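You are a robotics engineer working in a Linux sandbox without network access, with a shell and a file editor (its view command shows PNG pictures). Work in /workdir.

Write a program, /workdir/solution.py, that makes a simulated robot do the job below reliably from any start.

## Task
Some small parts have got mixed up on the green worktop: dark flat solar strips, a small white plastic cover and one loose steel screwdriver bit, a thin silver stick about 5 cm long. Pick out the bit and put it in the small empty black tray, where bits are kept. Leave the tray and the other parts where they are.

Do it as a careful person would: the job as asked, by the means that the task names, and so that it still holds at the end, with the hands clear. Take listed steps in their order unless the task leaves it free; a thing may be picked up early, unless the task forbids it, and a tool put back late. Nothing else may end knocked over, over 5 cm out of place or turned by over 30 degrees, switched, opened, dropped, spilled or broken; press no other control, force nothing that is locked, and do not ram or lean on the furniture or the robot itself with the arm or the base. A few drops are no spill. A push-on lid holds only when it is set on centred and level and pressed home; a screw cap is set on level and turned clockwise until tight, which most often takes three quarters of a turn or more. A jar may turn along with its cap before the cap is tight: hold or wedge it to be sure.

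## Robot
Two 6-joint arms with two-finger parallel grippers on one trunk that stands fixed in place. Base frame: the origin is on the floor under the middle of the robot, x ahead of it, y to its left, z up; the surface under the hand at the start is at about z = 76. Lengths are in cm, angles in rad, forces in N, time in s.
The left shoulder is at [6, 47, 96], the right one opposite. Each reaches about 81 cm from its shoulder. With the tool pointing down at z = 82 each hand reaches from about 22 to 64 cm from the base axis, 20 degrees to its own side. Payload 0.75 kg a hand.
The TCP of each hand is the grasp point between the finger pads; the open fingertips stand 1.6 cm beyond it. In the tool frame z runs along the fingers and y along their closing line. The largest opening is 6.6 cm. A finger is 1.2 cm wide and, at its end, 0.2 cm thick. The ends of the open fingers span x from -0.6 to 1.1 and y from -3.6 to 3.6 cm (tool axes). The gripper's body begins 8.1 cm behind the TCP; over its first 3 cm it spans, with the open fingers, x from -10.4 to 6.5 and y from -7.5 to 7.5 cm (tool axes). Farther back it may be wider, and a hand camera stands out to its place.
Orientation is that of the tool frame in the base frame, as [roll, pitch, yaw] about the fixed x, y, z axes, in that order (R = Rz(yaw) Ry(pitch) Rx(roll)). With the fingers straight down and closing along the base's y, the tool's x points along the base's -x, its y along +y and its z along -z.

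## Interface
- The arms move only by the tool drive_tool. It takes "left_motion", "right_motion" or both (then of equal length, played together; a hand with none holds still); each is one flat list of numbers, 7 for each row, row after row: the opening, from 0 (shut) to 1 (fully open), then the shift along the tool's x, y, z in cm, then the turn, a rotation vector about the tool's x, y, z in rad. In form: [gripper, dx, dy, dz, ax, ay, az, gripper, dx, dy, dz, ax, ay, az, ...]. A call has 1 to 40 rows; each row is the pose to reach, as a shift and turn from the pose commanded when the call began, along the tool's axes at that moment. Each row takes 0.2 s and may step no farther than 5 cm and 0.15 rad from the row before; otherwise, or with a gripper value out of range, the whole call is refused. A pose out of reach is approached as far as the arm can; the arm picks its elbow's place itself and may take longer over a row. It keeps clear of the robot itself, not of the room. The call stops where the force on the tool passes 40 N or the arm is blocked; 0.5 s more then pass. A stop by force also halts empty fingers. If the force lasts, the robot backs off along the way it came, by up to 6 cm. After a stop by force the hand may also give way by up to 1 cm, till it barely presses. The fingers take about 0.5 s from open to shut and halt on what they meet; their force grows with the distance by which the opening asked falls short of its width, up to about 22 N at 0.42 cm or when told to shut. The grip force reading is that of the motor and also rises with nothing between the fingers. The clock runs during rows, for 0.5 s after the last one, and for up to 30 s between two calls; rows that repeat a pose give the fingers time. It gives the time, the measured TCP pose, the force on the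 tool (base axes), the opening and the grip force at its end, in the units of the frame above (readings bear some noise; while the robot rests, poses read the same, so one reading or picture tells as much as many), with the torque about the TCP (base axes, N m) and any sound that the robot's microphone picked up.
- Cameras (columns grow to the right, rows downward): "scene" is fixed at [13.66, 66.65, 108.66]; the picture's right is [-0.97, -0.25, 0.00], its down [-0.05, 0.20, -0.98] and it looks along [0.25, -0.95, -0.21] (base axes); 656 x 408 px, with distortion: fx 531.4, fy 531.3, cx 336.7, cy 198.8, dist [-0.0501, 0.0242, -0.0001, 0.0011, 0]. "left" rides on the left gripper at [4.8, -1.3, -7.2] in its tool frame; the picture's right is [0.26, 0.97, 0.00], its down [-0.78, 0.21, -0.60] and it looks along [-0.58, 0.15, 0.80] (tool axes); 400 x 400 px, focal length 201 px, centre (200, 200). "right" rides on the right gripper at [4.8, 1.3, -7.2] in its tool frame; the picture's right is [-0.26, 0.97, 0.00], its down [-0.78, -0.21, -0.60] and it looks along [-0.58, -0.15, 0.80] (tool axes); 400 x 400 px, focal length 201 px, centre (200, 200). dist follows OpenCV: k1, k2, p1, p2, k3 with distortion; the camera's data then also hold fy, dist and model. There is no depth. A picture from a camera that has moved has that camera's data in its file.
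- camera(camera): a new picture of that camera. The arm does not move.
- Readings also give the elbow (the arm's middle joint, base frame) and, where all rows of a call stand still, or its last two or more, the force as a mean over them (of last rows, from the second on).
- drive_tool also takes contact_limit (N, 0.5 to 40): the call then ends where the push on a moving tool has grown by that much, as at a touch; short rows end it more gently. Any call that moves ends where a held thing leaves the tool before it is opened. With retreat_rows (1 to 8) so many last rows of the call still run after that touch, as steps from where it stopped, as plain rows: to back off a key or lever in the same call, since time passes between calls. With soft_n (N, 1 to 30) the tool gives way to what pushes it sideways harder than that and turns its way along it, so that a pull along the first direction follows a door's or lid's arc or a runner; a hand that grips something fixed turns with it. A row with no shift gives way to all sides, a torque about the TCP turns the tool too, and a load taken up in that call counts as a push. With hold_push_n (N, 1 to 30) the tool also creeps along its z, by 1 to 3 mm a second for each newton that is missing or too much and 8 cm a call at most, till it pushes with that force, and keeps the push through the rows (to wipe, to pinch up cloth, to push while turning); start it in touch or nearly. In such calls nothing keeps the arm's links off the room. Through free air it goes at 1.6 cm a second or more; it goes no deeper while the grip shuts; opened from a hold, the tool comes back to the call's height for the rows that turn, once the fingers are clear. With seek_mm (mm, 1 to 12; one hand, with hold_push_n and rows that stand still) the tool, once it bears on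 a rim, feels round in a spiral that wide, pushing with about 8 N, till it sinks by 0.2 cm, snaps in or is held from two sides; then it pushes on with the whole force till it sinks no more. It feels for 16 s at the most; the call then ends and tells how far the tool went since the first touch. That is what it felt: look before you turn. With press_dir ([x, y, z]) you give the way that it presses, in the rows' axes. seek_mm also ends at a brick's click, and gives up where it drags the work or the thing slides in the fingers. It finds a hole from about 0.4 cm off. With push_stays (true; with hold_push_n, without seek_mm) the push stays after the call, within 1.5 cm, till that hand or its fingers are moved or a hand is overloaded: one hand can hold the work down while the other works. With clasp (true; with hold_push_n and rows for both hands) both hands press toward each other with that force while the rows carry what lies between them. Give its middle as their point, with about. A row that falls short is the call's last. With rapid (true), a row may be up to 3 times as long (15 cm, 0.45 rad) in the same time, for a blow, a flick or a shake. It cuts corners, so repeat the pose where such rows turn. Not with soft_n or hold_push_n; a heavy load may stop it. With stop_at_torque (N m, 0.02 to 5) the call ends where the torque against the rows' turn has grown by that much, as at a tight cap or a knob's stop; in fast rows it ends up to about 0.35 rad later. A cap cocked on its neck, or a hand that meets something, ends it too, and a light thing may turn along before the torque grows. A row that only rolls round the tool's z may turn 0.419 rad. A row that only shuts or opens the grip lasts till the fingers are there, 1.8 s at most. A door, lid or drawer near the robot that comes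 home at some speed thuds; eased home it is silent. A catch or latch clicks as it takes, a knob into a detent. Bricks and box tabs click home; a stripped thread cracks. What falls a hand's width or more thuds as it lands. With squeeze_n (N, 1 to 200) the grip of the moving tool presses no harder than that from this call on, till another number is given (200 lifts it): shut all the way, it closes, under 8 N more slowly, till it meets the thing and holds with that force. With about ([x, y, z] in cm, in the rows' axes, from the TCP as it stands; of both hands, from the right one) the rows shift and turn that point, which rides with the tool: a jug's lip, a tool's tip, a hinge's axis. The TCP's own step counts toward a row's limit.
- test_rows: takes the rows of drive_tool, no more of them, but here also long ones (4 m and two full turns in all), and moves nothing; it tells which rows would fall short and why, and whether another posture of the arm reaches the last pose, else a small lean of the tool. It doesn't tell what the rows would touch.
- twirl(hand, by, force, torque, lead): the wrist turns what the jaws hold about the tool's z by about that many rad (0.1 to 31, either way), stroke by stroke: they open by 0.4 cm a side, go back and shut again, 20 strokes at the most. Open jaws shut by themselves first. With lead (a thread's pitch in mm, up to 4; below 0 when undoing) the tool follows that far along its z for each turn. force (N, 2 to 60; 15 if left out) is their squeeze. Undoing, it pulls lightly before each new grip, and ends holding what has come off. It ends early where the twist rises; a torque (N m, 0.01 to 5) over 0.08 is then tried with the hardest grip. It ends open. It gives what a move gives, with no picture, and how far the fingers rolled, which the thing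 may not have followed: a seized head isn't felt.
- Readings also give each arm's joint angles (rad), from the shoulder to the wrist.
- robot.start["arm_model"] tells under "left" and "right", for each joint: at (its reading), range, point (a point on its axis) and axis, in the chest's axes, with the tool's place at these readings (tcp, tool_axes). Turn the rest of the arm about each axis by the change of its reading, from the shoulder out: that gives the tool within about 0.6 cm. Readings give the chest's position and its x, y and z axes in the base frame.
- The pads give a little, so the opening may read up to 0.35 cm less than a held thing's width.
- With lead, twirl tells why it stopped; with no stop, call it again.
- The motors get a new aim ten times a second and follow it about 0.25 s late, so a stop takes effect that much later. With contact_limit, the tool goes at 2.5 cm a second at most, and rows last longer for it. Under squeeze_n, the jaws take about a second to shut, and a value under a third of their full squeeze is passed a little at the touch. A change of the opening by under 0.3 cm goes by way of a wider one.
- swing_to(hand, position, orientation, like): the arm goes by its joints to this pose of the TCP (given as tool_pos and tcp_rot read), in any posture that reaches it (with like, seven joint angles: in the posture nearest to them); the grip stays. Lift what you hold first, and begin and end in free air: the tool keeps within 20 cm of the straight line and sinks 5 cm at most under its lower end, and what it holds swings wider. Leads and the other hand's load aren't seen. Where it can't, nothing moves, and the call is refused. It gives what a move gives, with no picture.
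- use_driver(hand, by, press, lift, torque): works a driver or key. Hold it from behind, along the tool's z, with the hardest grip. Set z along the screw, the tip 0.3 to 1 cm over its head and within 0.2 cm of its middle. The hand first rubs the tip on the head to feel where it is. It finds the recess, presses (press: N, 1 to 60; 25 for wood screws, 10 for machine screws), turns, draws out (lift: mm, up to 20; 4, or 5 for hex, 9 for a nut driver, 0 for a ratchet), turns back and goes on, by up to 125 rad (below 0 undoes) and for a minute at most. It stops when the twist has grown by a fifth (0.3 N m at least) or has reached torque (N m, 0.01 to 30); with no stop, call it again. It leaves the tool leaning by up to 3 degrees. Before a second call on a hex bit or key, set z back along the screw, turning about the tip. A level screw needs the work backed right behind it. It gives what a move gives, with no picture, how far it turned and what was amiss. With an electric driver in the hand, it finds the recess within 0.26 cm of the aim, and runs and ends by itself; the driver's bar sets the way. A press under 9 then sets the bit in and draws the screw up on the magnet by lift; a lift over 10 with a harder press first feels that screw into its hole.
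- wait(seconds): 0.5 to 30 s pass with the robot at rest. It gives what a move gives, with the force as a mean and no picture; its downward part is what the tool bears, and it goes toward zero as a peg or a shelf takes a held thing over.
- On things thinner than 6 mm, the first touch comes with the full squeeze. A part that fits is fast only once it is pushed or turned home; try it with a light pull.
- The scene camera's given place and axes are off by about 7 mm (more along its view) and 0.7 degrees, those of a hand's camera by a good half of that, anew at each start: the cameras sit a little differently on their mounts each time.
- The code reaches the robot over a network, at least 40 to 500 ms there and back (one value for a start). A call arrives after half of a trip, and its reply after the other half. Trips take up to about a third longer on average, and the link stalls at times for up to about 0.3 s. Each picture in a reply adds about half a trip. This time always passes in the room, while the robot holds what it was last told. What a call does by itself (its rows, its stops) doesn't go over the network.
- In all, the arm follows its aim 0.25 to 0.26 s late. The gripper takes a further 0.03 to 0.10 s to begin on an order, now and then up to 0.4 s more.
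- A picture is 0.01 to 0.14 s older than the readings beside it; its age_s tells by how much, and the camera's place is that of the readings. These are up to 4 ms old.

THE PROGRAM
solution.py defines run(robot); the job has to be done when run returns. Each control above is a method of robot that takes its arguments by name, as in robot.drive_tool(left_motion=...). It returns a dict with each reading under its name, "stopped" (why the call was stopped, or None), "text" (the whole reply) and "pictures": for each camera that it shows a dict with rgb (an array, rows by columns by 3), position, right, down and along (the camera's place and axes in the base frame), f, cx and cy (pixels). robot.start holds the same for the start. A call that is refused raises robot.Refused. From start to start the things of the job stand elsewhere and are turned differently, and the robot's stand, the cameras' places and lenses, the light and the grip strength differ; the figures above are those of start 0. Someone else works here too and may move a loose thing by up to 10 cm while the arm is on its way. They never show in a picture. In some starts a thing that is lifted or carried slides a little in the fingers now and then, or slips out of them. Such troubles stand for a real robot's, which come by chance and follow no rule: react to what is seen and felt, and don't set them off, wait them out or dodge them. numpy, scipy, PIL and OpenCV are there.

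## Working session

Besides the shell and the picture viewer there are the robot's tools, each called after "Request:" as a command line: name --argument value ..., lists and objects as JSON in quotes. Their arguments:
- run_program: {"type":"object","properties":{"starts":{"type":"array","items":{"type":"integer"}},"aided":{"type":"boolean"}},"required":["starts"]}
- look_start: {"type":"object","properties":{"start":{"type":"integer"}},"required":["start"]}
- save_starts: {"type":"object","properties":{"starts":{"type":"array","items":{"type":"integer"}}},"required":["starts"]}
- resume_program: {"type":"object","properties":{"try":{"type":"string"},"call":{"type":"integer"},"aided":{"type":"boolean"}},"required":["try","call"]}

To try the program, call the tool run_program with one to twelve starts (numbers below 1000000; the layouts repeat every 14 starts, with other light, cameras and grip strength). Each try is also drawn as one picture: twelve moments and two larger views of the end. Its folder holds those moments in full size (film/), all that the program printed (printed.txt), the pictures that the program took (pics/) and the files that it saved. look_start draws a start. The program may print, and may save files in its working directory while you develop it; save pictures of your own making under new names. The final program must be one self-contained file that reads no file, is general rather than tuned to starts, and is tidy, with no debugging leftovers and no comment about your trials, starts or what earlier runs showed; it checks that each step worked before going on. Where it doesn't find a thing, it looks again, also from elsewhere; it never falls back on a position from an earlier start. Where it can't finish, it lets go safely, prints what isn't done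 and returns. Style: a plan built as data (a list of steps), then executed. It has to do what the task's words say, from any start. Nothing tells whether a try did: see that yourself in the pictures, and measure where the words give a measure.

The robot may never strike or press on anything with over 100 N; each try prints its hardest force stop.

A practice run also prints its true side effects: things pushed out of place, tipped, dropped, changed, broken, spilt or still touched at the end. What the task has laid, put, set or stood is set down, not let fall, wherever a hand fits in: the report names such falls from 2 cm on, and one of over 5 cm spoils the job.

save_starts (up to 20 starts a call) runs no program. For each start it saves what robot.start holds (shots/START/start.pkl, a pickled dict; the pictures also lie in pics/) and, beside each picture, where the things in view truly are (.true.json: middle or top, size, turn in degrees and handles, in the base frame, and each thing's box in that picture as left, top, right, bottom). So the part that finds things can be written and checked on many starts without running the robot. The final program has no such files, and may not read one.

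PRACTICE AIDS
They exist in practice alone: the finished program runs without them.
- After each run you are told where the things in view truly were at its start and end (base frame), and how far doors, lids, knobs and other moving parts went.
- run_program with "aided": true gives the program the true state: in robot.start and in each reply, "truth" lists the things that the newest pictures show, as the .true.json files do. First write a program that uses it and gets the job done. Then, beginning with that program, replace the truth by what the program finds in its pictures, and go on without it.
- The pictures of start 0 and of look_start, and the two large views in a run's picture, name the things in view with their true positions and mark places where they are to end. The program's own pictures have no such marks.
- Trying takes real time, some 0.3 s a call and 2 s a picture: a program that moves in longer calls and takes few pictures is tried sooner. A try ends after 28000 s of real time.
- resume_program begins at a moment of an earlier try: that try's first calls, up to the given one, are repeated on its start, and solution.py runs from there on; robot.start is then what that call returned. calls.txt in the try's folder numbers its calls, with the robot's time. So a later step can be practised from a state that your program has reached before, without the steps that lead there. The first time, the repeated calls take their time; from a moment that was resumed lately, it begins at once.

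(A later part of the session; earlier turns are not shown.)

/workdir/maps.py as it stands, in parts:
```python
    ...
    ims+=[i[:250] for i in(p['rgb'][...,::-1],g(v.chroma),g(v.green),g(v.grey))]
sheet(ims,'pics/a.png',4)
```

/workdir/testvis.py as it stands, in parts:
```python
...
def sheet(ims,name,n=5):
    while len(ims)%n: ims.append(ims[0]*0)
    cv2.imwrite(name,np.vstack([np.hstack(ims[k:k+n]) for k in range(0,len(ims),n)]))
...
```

```bash
cd /workdir && cat runs/007_start1/dev.txt; cat dsheet.py; cat testvis.py
```

```text
free the hands
survey
   move left # 1 t 3.8 [ 30.5   13.   100.17] err [-0.05  0.02 -0.03] att [-0.45 -0.    0.3 ] e [ 0. -0. -0.] lag [-4. 43.  1.  7.  4.  3.] play [ 1. -1.  1. -1. -1. -1.] Fz 3.15 w 6.59 d 44.5
   move right # 2 t 7.4 [ 30.5  -13.   100.17] err [-0.03 -0.08  0.13] att [ 0.45 -0.    0.3 ] e [ 0. -0.  0.] lag [-3. 41. -1.  1.  8.  1.] play [ 1. -1.  1. -1. -1. -1.] Fz 3.86 w 6.59 d 44.5
      find_bit (array([32.77,  3.11]), 1, 's 1.00 L 5.0 z 0.0')
      measure_tray (array([41.24,  1.72]), -7, 's 0.92 L 7.5 z -0.9')
      measure_tray (array([41.24,  1.72]), -7, 's 0.92 L 7.5 z -0.9')
      measure_tray (array([41.24,  1.72]), -7, 's 0.92 L 7.5 z -0.9')
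      measure_tray None
      find_tray (array([41.24,  1.72]), -7, 's 0.92 L 7.5 z -0.9')
      find_bit (array([35.59,  3.22]), 4, 's 0.94 L 5.1 z 0.0')
      measure_tray (array([43.56,  2.22]), -5, 's 0.84 L 7.5 z 0.7')
      measure_tray (array([43.57,  2.22]), -5, 's 0.84 L 7.5 z 0.7')
      measure_tray (array([43.58,  2.23]), -5, 's 0.84 L 7.5 z 0.7')
      measure_tray None
      find_tray (array([43.57,  2.22]), -5, 's 0.84 L 7.5 z 0.7')
choose a hand
   move right # 5 t 15.7 [ 34.   -29.   100.17] err [-0.05 -0.06  0.22] att [ 1.3  -0.01  0.26] e [-0.   -0.01  0.01] lag [ 3. 30.  4. -5. -5.  1.] play [-1. -1.  1.  1.  1. -1.] Fz 1.13 w 6.59 d 39.0
hover
   move left # 6 t 18.7 [31.5   3.09 85.17] err [-0.22  0.03 -0.58] att [0.02 0.01 0.2 ] e [ 0.    0.01 -0.  ] lag [-0. 12. 17.  1. -5.  3.] play [ 1.  1. -1.  1.  1.  1.] Fz 0.17 w 6.59 d 50.1
      find_bit (array([33.4 ,  2.97]), 1, 's 1.00 L 5.0 z 0.0')
      measure_tray (array([42.08,  1.96]), -8, 's 0.94 L 7.5 z -0.9')
      measure_tray (array([42.08,  1.96]), -7, 's 0.94 L 7.5 z -0.9')
      measure_tray (array([42.08,  1.96]), -8, 's 0.94 L 7.5 z -0.9')
      measure_tray None
      find_tray (array([42.08,  1.96]), -8, 's 0.94 L 7.5 z -0.9')
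      free (2.6, 0.0)
aim at the bit
   move left # 8 t 21.8 [33.4   2.97 79.17] err [0.31 0.04 0.11] att [0.  0.  0.2] e [-0.01  0.    0.  ] lag [ 1. 12. 12.  3.  5.  1.] play [-1.  1. -1. -1. -1. -1.] Fz 3.88 w 2.59 d 50.3
      find_bit (array([33.62,  2.89]), 1, 's 1.00 L 5.0 z 0.0')
straddle the bit
   move left # 10 t 23.8 [33.62  2.89 77.07] err [ 0.09 -0.09  0.1 ] att [ 0.02 -0.01  0.2 ] e [ 0.01 -0.01  0.  ] lag [-2. 11.  5.  4.  1. -1.] play [-0.4  1.  -0.1 -1.  -1.   1. ] Fz 5.23 w 2.59 d 50.3
      find_bit (array([33.72,  2.86]), 1, 's 1.00 L 5.0 z 0.0')
touch the worktop
      row h 0.53 [33.64  2.94] Fz 4.25 w 2.59
      row h 0.25 [33.61  3.01] Fz 4.87 w 2.59
      row h 0.09 [33.61  2.93] Fz 5.44 w 2.59
      row h -0.14 [33.6  3. ] Fz 6.91 w 2.59
      row h -0.14 [33.6   2.97] Fz 11.31 w 2.62
      find_bit (array([33.75,  2.87]), 1, 's 1.00 L 5.0 z 0.0')
grip
      row h -0.13 [33.51  3.06] Fz -0.37 w 2.59
      row h -0.13 [33.49  3.05] Fz -0.59 w 0.99
      row h -0.14 [33.51  3.01] Fz 8.36 w 1.02
      row h -0.15 [33.52  3.03] Fz 10.0 w 0.0
      row h -0.13 [33.51  3.  ] Fz 0.87 w 2.59
  SETBACK the fingers did not shut on the bit
hover
   move left # 23 t 43.4 [33.51  3.   84.67] err [-0.27  0.12 -0.22] att [0.01 0.01 0.19] e None lag [-1. 54. 15.  3. -2. -0.] play [-0. -1. -1.  1.  1. -1.] Fz -8.89 w 6.59 d 51.0
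      row h 8.94 [32.35  3.  ] Fz -3.49 w 6.59
   move left # 24 t 44.6 [32.35  2.87 85.17] err [ 0.    0.13 -0.06] att [0.02 0.   0.2 ] e [ 0.  0. -0.] lag [-5. 53.  5.  9. -2. -6.] play [ 1.  -1.   1.  -1.   0.8  1. ] Fz -3.49 w 6.59 d 50.7
      find_bit (array([33.23,  7.43]), -2, 's 1.00 L 5.1 z 0.0')
  SETBACK the bit has been moved
choose a hand
      row h 23.60 [ 34.17 -28.95] Fz -5.53 w 6.59
   move right # 26 t 46.6 [ 34.   -29.   100.17] err [ 0.17  0.05 -0.4 ] att [1.3  0.01 0.24] e [-0.    0.01 -0.01] lag [-0.  6. 12. -4. -2.  3.] play [-0.7  1.  -1.   1.   1.  -1. ] Fz -5.53 w 6.59 d 39.2
hover
   move left # 27 t 48.2 [31.95  7.48 85.17] err [ 0.15 -0.13  0.24] att [-0.04 -0.    0.2 ] e [-0.01 -0.    0.  ] lag [ 0. 52. -2.  8.  8. -6.] play [-1. -1.  1. -1. -1. -1.] Fz -3.77 w 6.59 d 46.6
      find_bit (array([33.2 ,  7.47]), -1, 's 0.98 L 5.0 z 0.0')
      measure_tray (array([42.06,  1.91]), -7, 's 0.60 L 7.5 z -0.9')
      measure_tray (array([42.05,  1.91]), -7, 's 0.60 L 7.5 z -0.9')
      measure_tray (array([42.06,  1.91]), -7, 's 0.60 L 7.5 z -0.9')
      measure_tray (array([39.99,  1.3 ]), 82, 's 0.43 L 7.5 z 0.9')
      find_tray (array([42.06,  1.91]), -7, 's 0.60 L 7.5 z -0.9')
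      free (1.4, 0.0)
aim at the bit
   move left # 29 t 51.5 [33.2   7.47 79.17] err [-0.07  0.02 -0.05] att [-0.02 -0.    0.2 ] e [ 0. -0.  0.] lag [ 2.  9.  4.  3.  2. -6.] play [-1.  1.  1. -1. -1.  1.] Fz 5.51 w 1.44 d 46.0
      find_bit (array([33.4 ,  7.42]), -1, 's 1.00 L 4.8 z 0.0')
straddle the bit
   move left # 31 t 53.5 [33.4   7.42 77.07] err [-0.03 -0.01 -0.03] att [-0.02  0.    0.2 ] e [-0.  0.  0.] lag [ 3.  9. 18.  1.  3. -4.] play [-1.  1. -1. -1. -1.  1.] Fz 4.67 w 1.44 d 46.2
      find_bit (array([33.15,  7.39]), -1, 's 0.94 L 4.2 z 0.0')
touch the worktop
      row h 0.61 [33.43  7.34] Fz 5.18 w 1.44
      row h 0.55 [33.53  7.2 ] Fz 5.08 w 1.44
      row h 0.24 [33.54  7.21] Fz 5.32 w 1.44
      row h -0.11 [33.54  7.3 ] Fz 5.36 w 1.44
      row h -0.11 [33.55  7.29] Fz 9.39 w 1.47
      find_bit None
  SETBACK the bit is not where it was
hover
   move left # 39 t 63.3 [33.55  7.29 84.67] err [-0.01 -0.06 -0.02] att [-0.  -0.   0.2] e None lag [ 3. 55. 11. -1.  0. 10.] play [-1. -1. -1.  1.  1. -1.] Fz -9.05 w 6.59 d 47.4
      row h 8.98 [32.25  7.54] Fz -3.64 w 6.59
   move left # 40 t 64.6 [32.12  7.43 85.17] err [ 0.13  0.11 -0.02] att [-0.02 -0.    0.2 ] e [-0. -0. -0.] lag [ -9.  53.   1.  10.   0. -11.] play [ 1.  -1.   1.  -0.9 -0.3  1. ] Fz -3.64 w 6.59 d 46.5
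      find_bit (array([33.23,  7.47]), -1, 's 1.00 L 5.0 z 0.0')
      measure_tray (array([42.08,  1.91]), -7, 's 0.58 L 7.5 z -0.9')
      measure_tray (array([42.08,  1.91]), -7, 's 0.58 L 7.5 z -0.9')
      measure_tray (array([42.08,  1.91]), -7, 's 0.58 L 7.5 z -0.9')
      measure_tray (array([40.01,  1.31]), 82, 's 0.45 L 7.5 z 0.9')
      find_tray (array([42.08,  1.91]), -7, 's 0.58 L 7.5 z -0.9')
      free (2.6, 0.0)
aim at the bit
   move left # 42 t 67.7 [33.23  7.47 79.17] err [-0.15 -0.04  0.06] att [-0.02 -0.    0.21] e [-0.   -0.    0.01] lag [ 3.  7.  7.  3. -1. -1.] play [-1.  1.  1. -1. -1.  1.] Fz 5.57 w 2.59 d 46.0
      find_bit (array([33.48,  7.43]), -1, 's 1.00 L 5.0 z 0.0')
straddle the bit
   move left # 44 t 69.6 [33.48  7.43 77.07] err [ 0.03 -0.01 -0.05] att [-0.02  0.    0.2 ] e [0. 0. 0.] lag [ 3. 10. 19.  2.  1.  2.] play [-1.  1. -1. -1. -1.  1.] Fz 4.73 w 2.59 d 46.2
      find_bit (array([33.58,  7.38]), -1, 's 1.00 L 5.1 z 0.0')
touch the worktop
      row h 0.55 [33.54  7.36] Fz 4.69 w 2.59
      row h 0.37 [33.62  7.27] Fz 5.05 w 2.59
      row h 0.22 [33.67  7.2 ] Fz 5.49 w 2.59
      row h -0.10 [33.59  7.31] Fz 4.69 w 2.59
      row h -0.11 [33.59  7.3 ] Fz 9.07 w 2.62
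      find_bit (array([33.6 ,  7.39]), -1, 's 1.00 L 5.0 z 0.0')
grip
      row h -0.10 [33.56  7.28] Fz -0.25 w 2.59
      row h -0.08 [33.58  7.26] Fz -1.34 w 0.99
      row h -0.10 [33.59  7.19] Fz 6.43 w 1.02
      row h -0.11 [33.6   7.17] Fz 12.33 w 1.06
      row h -0.12 [33.71  7.15] Fz 12.05 w 0.26
lift
   move left # 57 t 86.6 [33.71  7.15 79.67] err [-0.06 -0.08 -0.04] att [-0.03 -0.01  0.2 ] e None lag [ 1. 53. 17. -3. -6.  3.] play [-0. -1. -1.  1.  1. -1.] Fz -9.25 w 0.26 d 46.6
      offset 0.0799999999999983
carry
   move left # 59 t 89.3 [41.54  2.06 79.67] err [-0.06  0.17 -0.13] att [-0.42  0.    0.19] e [ 0.    0.   -0.01] lag [ 2. 15. 13.  3.  3. -2.] play [-1.  1. -1.  1.  1. -1.] Fz 2.03 w 0.26 d 54.3
      offset 0.0799999999999983
      measure_tray (array([42.  ,  1.62]), -7, 's 0.60 L 7.5 z -0.3')
      measure_tray (array([42.  ,  1.62]), -7, 's 0.60 L 7.5 z -0.3')
      measure_tray (array([42.  ,  1.62]), -7, 's 0.60 L 7.5 z -0.3')
      measure_tray (array([41.08,  0.91]), 83, 's 0.34 L 7.5 z -0.0')
      find_tray (array([42.  ,  1.62]), -7, 's 0.60 L 7.5 z -0.3')
aim at the tray
   move left # 61 t 91.1 [41.9   1.44 79.17] err [ 0.08 -0.07  0.03] att [-0.42 -0.05  0.2 ] e [-0.  0.  0.] lag [ 2. 16. 11. -0.  9. -1.] play [-1.  1. -1.  1. -1. -1.] Fz 3.19 w 0.26 d 54.5
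      offset 0.11999999999999833
      measure_tray (array([42.01,  1.57]), -7, 's 0.66 L 7.5 z -0.3')
enter the tray
   move left # 63 t 92.8 [41.87  1.4  77.47] err [ 0.04  0.1  -0.07] att [-0.41 -0.05  0.2 ] e [0. 0. 0.] lag [ 1. 14.  3. -2.  4. -2.] play [-0.8  1.   1.   1.  -1.   0.3] Fz 4.9 w 0.26 d 54.3
      offset 0.11999999999999833
      measure_tray (array([42.06,  1.6 ]), -7, 's 0.51 L 7.5 z -0.2')
set down
      row h 1.00 [41.88  1.49] Fz 5.13 w 0.26
      row h 0.74 [41.86  1.5 ] Fz 5.52 w 0.26
      row h 0.45 [41.87  1.52] Fz 5.1 w 0.26
      row h 0.28 [41.91  1.5 ] Fz 6.05 w 0.26
      row h 0.28 [41.97  1.42] Fz 7.8 w 0.26
      row h 0.28 [41.95  1.42] Fz -0.83 w 0.26
      row h 0.30 [41.97  1.37] Fz -1.49 w 1.06
   move left # 72 t 105.7 [41.97  1.37 85.17] err [-0.11  0.03 -0.25] att [-0.41 -0.05  0.2 ] e None lag [-0. 58. 20. -3. -5.  8.] play [-0. -1. -1.  1.  1. -1.] Fz -8.47 w 1.06 d 55.1
check
      row h 9.14 [41.01  2.  ] Fz -3.61 w 1.06
   move left # 73 t 107.0 [40.87  2.12 85.17] err [ 0.13 -0.12  0.14] att [-0.41 -0.06  0.21] e [ 0.   -0.01  0.01] lag [-5. 58.  3.  4. -0. -2.] play [ 1.  -1.   1.  -0.2 -1.   1. ] Fz -3.61 w 1.06 d 54.1
      measure_tray (array([41.99,  1.89]), -7, 's 0.94 L 7.5 z -0.5')
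      measure_tray (array([41.99,  1.89]), -7, 's 0.94 L 7.5 z -0.5')
      measure_tray (array([41.99,  1.89]), -7, 's 0.94 L 7.5 z -0.5')
      measure_tray None
      find_tray (array([41.99,  1.89]), -7, 's 0.94 L 7.5 z -0.5')
      find_bit (array([41.84,  1.54]), -23, 's 0.98 L 5.2 z -0.1')
withdraw
   move left # 75 t 111.9 [ 34.    29.   100.17] err [-0.16  0.19  0.71] att [-1.31  0.02  0.26] e [-0.01  0.02  0.01] lag [ 2. 38.  0. -6.  1.  1.] play [-1. -1.  1.  1.  1. -1.] Fz 2.19 w 6.59 d 39.1
      row h 24.36 [ 33.87 -29.04] Fz 3.76 w 6.59
   move right # 76 t 113.1 [ 34.   -29.   100.17] err [-0.13 -0.04  0.36] att [ 1.3  -0.01  0.26] e [ 0.   -0.01  0.01] lag [-2. 35. -1. -3.  5.  1.] play [ 0.2 -1.   1.   0.4 -0.5 -1. ] Fz 3.76 w 6.59 d 39.1
import pickle,sys,cv2,numpy as np
from testvis import *
import vis
ims=[]
sel=sys.argv[2].split(',') if len(sys.argv)>2 and sys.argv[2] else None
for run in sys.argv[1].split(','):
  L=pickle.load(open('runs/'+run+'/log.pkl','rb'))
  for i,e in enumerate(L):
    if e['call']=='camera' and (not sel or any(e['step'].startswith(s) or s==str(i+1) for s in sel)):
        h=e['side'];p=e['r']['pictures'][h];m=Mount(h);m.place=e['mount'];v=View(p,m,e['width'])
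        d={n:Thing(**t) for n,t in e.get('det',[]) if t}
        ims.append(draw(p,v,d.get('find_bit'),d.get('find_tray') or d.get('measure_tray'),f"{run.split('t')[-1]} #{i+1} {e['step'][:16]}"))
sheet(ims[:25],'pics/sheet.png')
import pickle,json,numpy as np,sys,cv2,time
from vis import *
np.set_printoptions(suppress=True,precision=2,linewidth=150)
def draw(p,v,bit,tray,tag):
    im=(255*(p['rgb']/255.)**.7).astype(np.uint8)[...,::-1].copy()
    cs,_=cv2.findContours((v.clear<.5).astype(np.uint8),cv2.RETR_LIST,cv2.CHAIN_APPROX_NONE);cv2.drawContours(im,cs,-1,(255,128,0),1)
    if bit:
        for u in v.on_plane(bit.ends(),bit.base_z+.17): cv2.circle(im,tuple(np.round(u).astype(int)),3,(0,0,255),1)
    if tray:
        pose=np.r_[tray.xy,tray.yaw,tray.base_z]
        for u in v.project(tray_points(tray_silhouette(v,pose)[0],pose)): cv2.circle(im,tuple(np.round(u).astype(int)),0,(0,255,255),1)
    cv2.putText(im,tag,(5,390),0,.6,(0,255,255),2);return im
def sheet(ims,name,n=5):
    while len(ims)%n: ims.append(ims[0]*0)
    cv2.imwrite(name,np.vstack([np.hstack(ims[k:k+n]) for k in range(0,len(ims),n)]))
def cmp(t,T,off):
    if not t: return 'none'
    if not T: return f'UNLISTED {t.xy} {t.score:.2f}'
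    e=t.xy-T['centre'][:2]
    return f"{'BAD ' if np.hypot(*e)>4 else ''}{e} {np.degrees(line_angle(t.yaw-np.radians(T['yaw']+off))):.0f}d s{t.score:.2f} L{t.length:.1f} z{t.base_z-76:.1f}"
if __name__=='__main__':
    ims=[]
    for i in range(int(sys.argv[1]),int(sys.argv[2])):
        s=pickle.load(open(f'shots/{i}/start.pkl','rb'));T={}
        for c in('scene','left','right'): T.update({t['name']:t for t in json.load(open(f'shots/{i}/pics/000_{c}.true.json'))['things']})
        for h in('left','right'):
            t0=time.time();p=s['pictures'][h];m=Mount(h);m.calibrate(p);v=View(p,m,6.6);t1=time.time();b=find_bit(v);t2=time.time();t=find_tray(v)
            print(i,h,m.place-m.given,'| bit',cmp(b,T['spare bit'],90),'| tray',cmp(t,T['bit box'],0),'|',np.diff([t0,t1,t2,time.time()]))
            ims.append(draw(p,v,b,t,f'{i}{h}'))
    sheet(ims[:20],'pics/sheet.png')
```

```bash
cd /workdir && for r in 008_start1 009_start1 010_start1; do echo == $r; ls runs/$r; cat runs/$r/printed.txt | head -30; cat runs/$r/calls.txt | tail -12; done; sed -n '/^grip/,/^lift/p' runs/006_start4/dev.txt
```

```text
== 008_start1
calls.txt
film
film.png
pics
printed.txt
solution.py
[('spare bit', [33.5, 2.0, 76.2], -90.0)] 1.02
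10 23.8 s drive_tool
11 23.9 s camera
12 25.3 s drive_tool
13 26.6 s drive_tool
14 27.8 s drive_tool
15 29.1 s drive_tool
16 30.3 s drive_tool
17 30.4 s camera
18 31.9 s drive_tool
19 33.9 s drive_tool
20 35.2 s drive_tool
21 35.3 s camera
== 009_start1
calls.txt
film
film.png
pics
printed.txt
solution.py
before [([33.3, 5.9, 76.2], -93.0)]
0.61 0.0 [3.6, -7.3, 0.3]
0.1 [([33.3, 5.9, 76.2], -93.0)]
0.38 0.1 [-5.2, 9.2, -0.5]
0.05 [([33.3, 5.9, 76.2], -93.0)]
0.0 26.0 [-0.6, 1.4, 0.5]
0 [([33.3, 5.9, 76.2], -93.0)]
17 30.4 s camera
18 31.9 s drive_tool
19 33.9 s drive_tool
20 35.2 s drive_tool
21 37.2 s drive_tool
22 37.4 s camera
23 39.8 s drive_tool
24 39.9 s camera
25 41.0 s drive_tool
26 41.2 s camera
27 42.3 s drive_tool
28 42.5 s camera
== 010_start1
calls.txt
film
film.png
pics
printed.txt
solution.py
before [([33.5, 2.0, 76.2], -90.0)]
0.77 2.1 [-3.7, 8.0, 11.0]
0.1 [([33.5, 2.4, 76.2], 89.0)]
0.51 4.3 [-0.5, 0.3, 12.9]
0.05 [([33.5, 2.4, 76.2], 89.0)]
0.26 33.0 [-2.9, 6.5, 10.0]
0 [([33.5, 2.4, 76.2], 90.0)]
16 30.3 s drive_tool
17 30.4 s camera
18 31.9 s drive_tool
19 33.9 s drive_tool
20 35.2 s drive_tool
21 35.3 s camera
22 37.0 s drive_tool
23 37.1 s camera
24 38.4 s drive_tool
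25 38.6 s camera
26 39.9 s drive_tool
27 40.0 s camera
grip
  SETBACK stopped in row 1 (right hand): the force on the tool passed its limit at 40 N (the readings are from after the stop); the commanded pose is now the measured one
free the hands
   move right # 20 t 37.2 [39.57 -3.81 80.07] err [ 0.02 -0.05 -0.44] att [-0.04 -0.01  0.46] e None sag [-0. 38. -7.  2. 12. -2.] Fz -9.06 w 0.26 d 50.3
      row h 3.08 [39.03 -4.15] Fz -6.57 w 0.26
   move right # 21 t 38.6 [39.16 -3.89 79.47] err [-0.12 -0.26 -0.22] att [-0.04 -0.    0.45] e [ 0. -0. -0.] sag [-1. 35.  5.  4.  6. -6.] Fz -6.57 w 0.26 d 49.8
      row h 3.01 [39.   -4.11] Fz 3.24 w 0.26
      row h 2.70 [39.02 -4.22] Fz 3.32 w 0.26
      row h 2.98 [39.19 -3.76] Fz 4.0 w 0.26
      row h 2.43 [39.16 -4.1 ] Fz 4.89 w 0.26
      row h 2.05 [39.16 -4.16] Fz 5.1 w 0.26
      row h 1.83 [39.02 -4.1 ] Fz 5.37 w 0.26
      row h 1.92 [39.13 -3.76] Fz 4.24 w 0.26
      row h 1.32 [38.93 -3.99] Fz 4.87 w 0.26
      row h 1.44 [39.15 -3.63] Fz 4.33 w 0.26
      row h 0.80 [39.05 -4.16] Fz 4.82 w 0.26
      row h 0.57 [38.9 -4.1] Fz 4.35 w 0.26
      row h 0.33 [39.12 -4.33] Fz 5.21 w 0.26
      row h 0.10 [38.94 -4.14] Fz 4.63 w 0.26
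      row h 0.10 [39.23 -3.66] Fz 4.92 w 0.26
      row h 0.03 [39.38 -3.73] Fz 5.77 w 0.26
      row h 0.03 [39.4  -3.65] Fz 10.32 w 0.26
      row h 0.03 [39.39 -3.64] Fz 3.85 w 0.26
      row h 0.04 [39.38 -3.52] Fz 2.37 w 0.93
   move right # 40 t 66.9 [39.38 -3.52 85.17] err [0.06 0.21 0.34] att [-0.04  0.02  0.47] e None sag [ 1. 35. -2.  5.  9. -6.] Fz -7.07 w 0.93 d 50.7
survey
   move right # 41 t 70.6 [ 30.5  -13.   100.17] err [ 0.04 -0.23  0.14] att [ 0.45 -0.    0.31] e [-0.   -0.    0.01] sag [ 1. 25.  7. -6.  4.  1.] Fz 1.14 w 6.55 d 44.4
   move left # 42 t 73.9 [ 30.5   13.   100.17] err [ 0.3   0.02 -0.94] att [-0.45  0.    0.27] e [ 0.    0.   -0.03] sag [ 1. 46. -1.  0.  5.  4.] Fz -5.65 w 6.61 d 44.7
      truth [('spare bit', [38.3, -2.9, 76.2], -90.0), ('bit box', [48.0, -1.2, 77.1], -175.0)]
      truth [('spare bit', [38.3, -2.9, 76.2], -90.0), ('bit box', [48.0, -1.2, 77.1], -175.0)]
      find_bit (array([39.28, -2.81]), -4, 's 0.99 L 4.9 z 0.0')
      measure_tray (array([49.43, -1.71]), 2, 's 0.93 L 7.5 z 0.2')
      measure_tray (array([49.43, -1.7 ]), 2, 's 0.93 L 7.5 z 0.2')
      measure_tray (array([49.43, -1.71]), 2, 's 0.93 L 7.5 z 0.2')
      measure_tray None
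      find_tray (array([49.43, -1.71]), 2, 's 0.93 L 7.5 z 0.2')
      find_bit (array([38.83, -4.28]), -3, 's 0.95 L 4.9 z 0.0')
      measure_tray (array([48.82, -2.63]), 3, 's 0.88 L 7.5 z -0.9')
      measure_tray (array([48.81, -2.61]), 3, 's 0.87 L 7.5 z -0.9')
      measure_tray (array([48.82, -2.62]), 3, 's 0.88 L 7.5 z -0.9')
      measure_tray None
      find_tray (array([48.82, -2.62]), 3, 's 0.88 L 7.5 z -0.9')
choose a hand
   move left # 45 t 82.2 [ 31.    29.   101.17] err [-0.26 -0.07  0.1 ] att [-1.    0.02  0.35] e [-0.    0.02  0.  ] sag [ 20.  33.   7. -19.  -3.  25.] Fz 3.08 w 6.61 d 35.3
hover
   move right # 46 t 85.8 [35.85 -2.57 85.17] err [-0.11  0.04 -0.08] att [-0.07  0.    0.49] e [ 0.    0.   -0.01] sag [-1. 22. 10.  3. -2. -6.] Fz 0.92 w 6.55 d 50.0
      truth [('spare bit', [38.3, -2.9, 76.2], -90.0), ('bit box', [48.0, -1.2, 77.1], -175.0)]
      find_bit (array([38.98, -3.93]), -3, 's 0.98 L 5.2 z 0.0')
      measure_tray (array([49.02, -2.64]), 3, 's 0.92 L 7.5 z -0.2')
      measure_tray (array([49.03, -2.64]), 3, 's 0.92 L 7.5 z -0.2')
      measure_tray (array([49.03, -2.64]), 3, 's 0.92 L 7.5 z -0.2')
      measure_tray None
      find_tray (array([49.03, -2.64]), 3, 's 0.92 L 7.5 z -0.2')
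      free (2.6, 0.0)
aim at the bit
   move right # 48 t 89.6 [38.98 -3.93 79.47] err [0.21 0.1  0.08] att [-0.05 -0.    0.45] e [-0. -0.  0.] sag [-1. 29. -2.  2.  8. -7.] Fz 3.87 w 2.55 d 50.2
      truth [('spare bit', [38.3, -2.9, 76.2], -90.0), ('bit box', [48.0, -1.2, 77.1], -175.0)]
      find_bit (array([39.  , -3.72]), -3, 's 0.95 L 5.2 z 0.0')
straddle the bit
   move right # 50 t 91.8 [39.   -3.72 77.07] err [-0.33 -0.33 -0.27] att [-0.05 -0.01  0.44] e [-0.   -0.01 -0.01] sag [ 0. 26. 12.  2.  7. -4.] Fz 5.05 w 2.55 d 49.7
      truth [('spare bit', [38.3, -2.9, 76.2], -90.0), ('bit box', [48.0, -1.2, 77.1], -175.0)]
      find_bit (array([39.  , -3.74]), -2, 's 0.96 L 5.3 z 0.0')
touch the worktop
      row h 0.35 [38.64 -4.05] Fz 5.37 w 2.55
      row h 0.43 [38.88 -3.5 ] Fz 4.16 w 2.55
      row h 0.21 [38.86 -3.56] Fz 4.65 w 2.55
      row h 0.06 [38.81 -3.61] Fz 8.95 w 2.55
      row h 0.06 [38.82 -3.57] Fz 11.26 w 2.58
      truth [('spare bit', [38.3, -2.9, 76.2], -90.0), ('bit box', [48.0, -1.2, 77.1], -175.0)]
      find_bit (array([39.03, -3.73]), -2, 's 0.95 L 5.3 z 0.0')
grip
      row h 0.03 [39.05 -3.71] Fz 10.46 w 0.23
lift
```

View /workdir/pics/sheet.png

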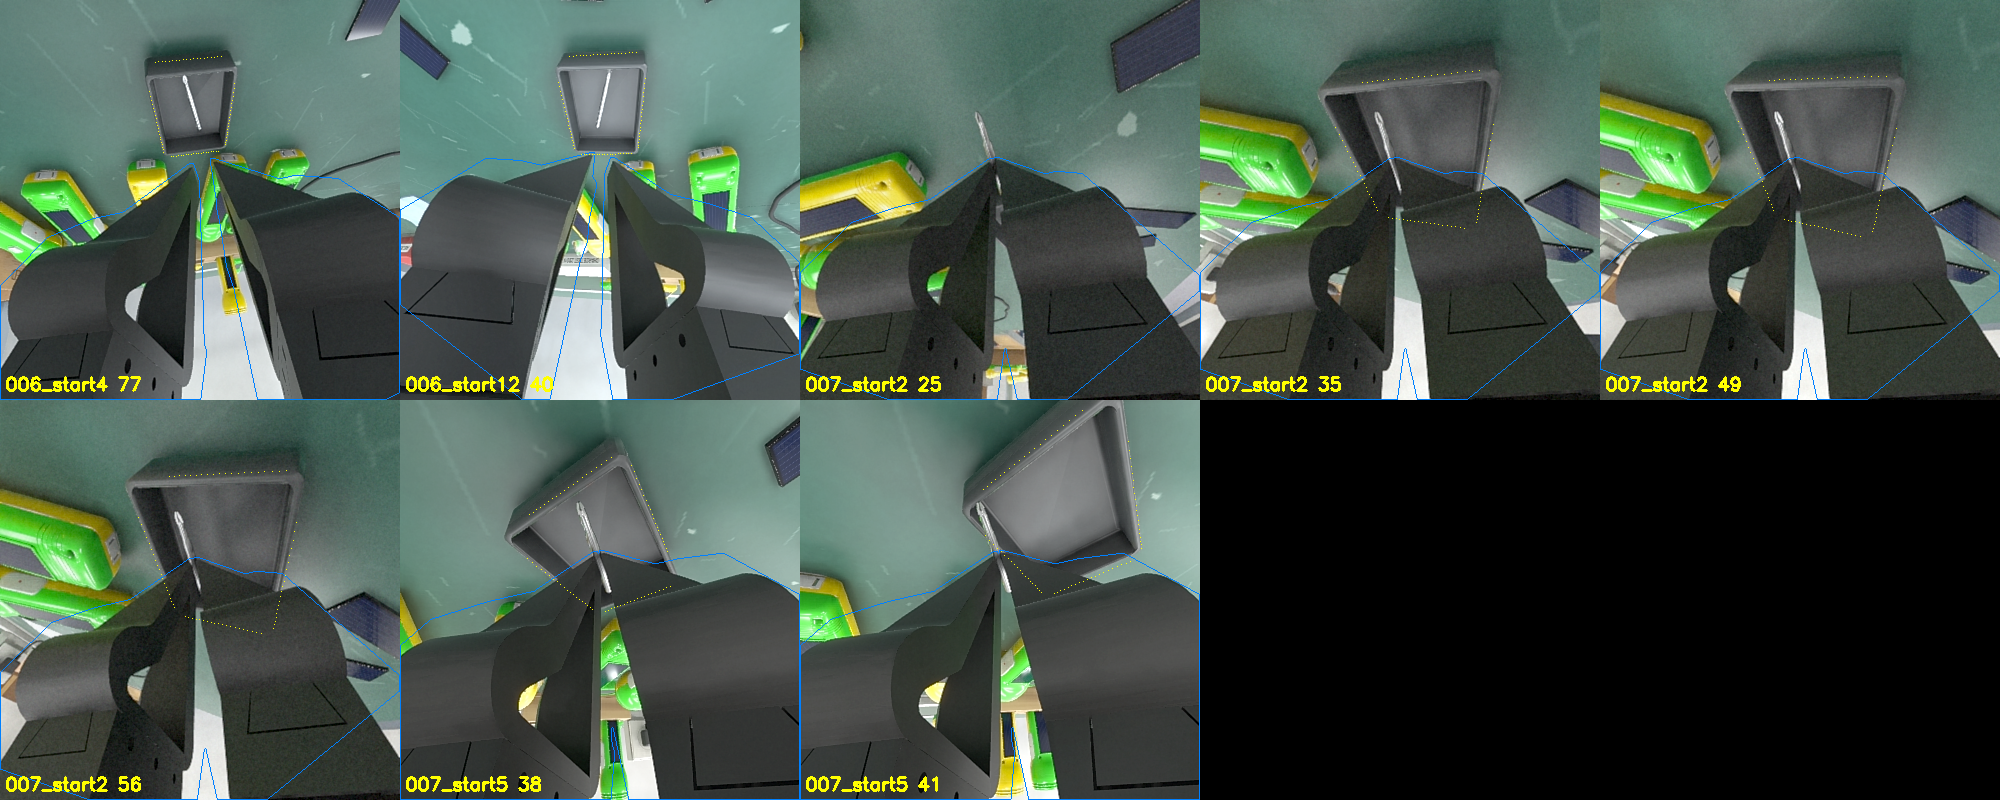

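```bash
cd /workdir && cat > zoom.py <<'E'
import pickle,sys
from testvis import *
ims=[]
for a in sys.argv[1:]:
    run,i=a.split(':');L=pickle.load(open('runs/'+run+'/log.pkl','rb'));e=L[int(i)-1]
    h=e['side'];p=e['r']['pictures'][h]
    im=(255*(p['rgb']/255.)**.6).astype(np.uint8)[0:240,80:340,::-1]
    im=cv2.resize(im,None,fx=1.9,fy=1.9,interpolation=cv2.INTER_CUBIC);cv2.putText(im,a,(5,20),0,.6,(0,255,255),2);ims.append(im)
sheet(ims,'pics/a.png',4)
E
python zoom.py 007_start2:35 007_start2:28 007_start5:35 007_start5:41 007_start1:64 007_start3:28 007_start6:31 007_start7:30 006_start0:37 006_start4:66 006_start12:27 006_start4:62
```

```text
(no output)
```

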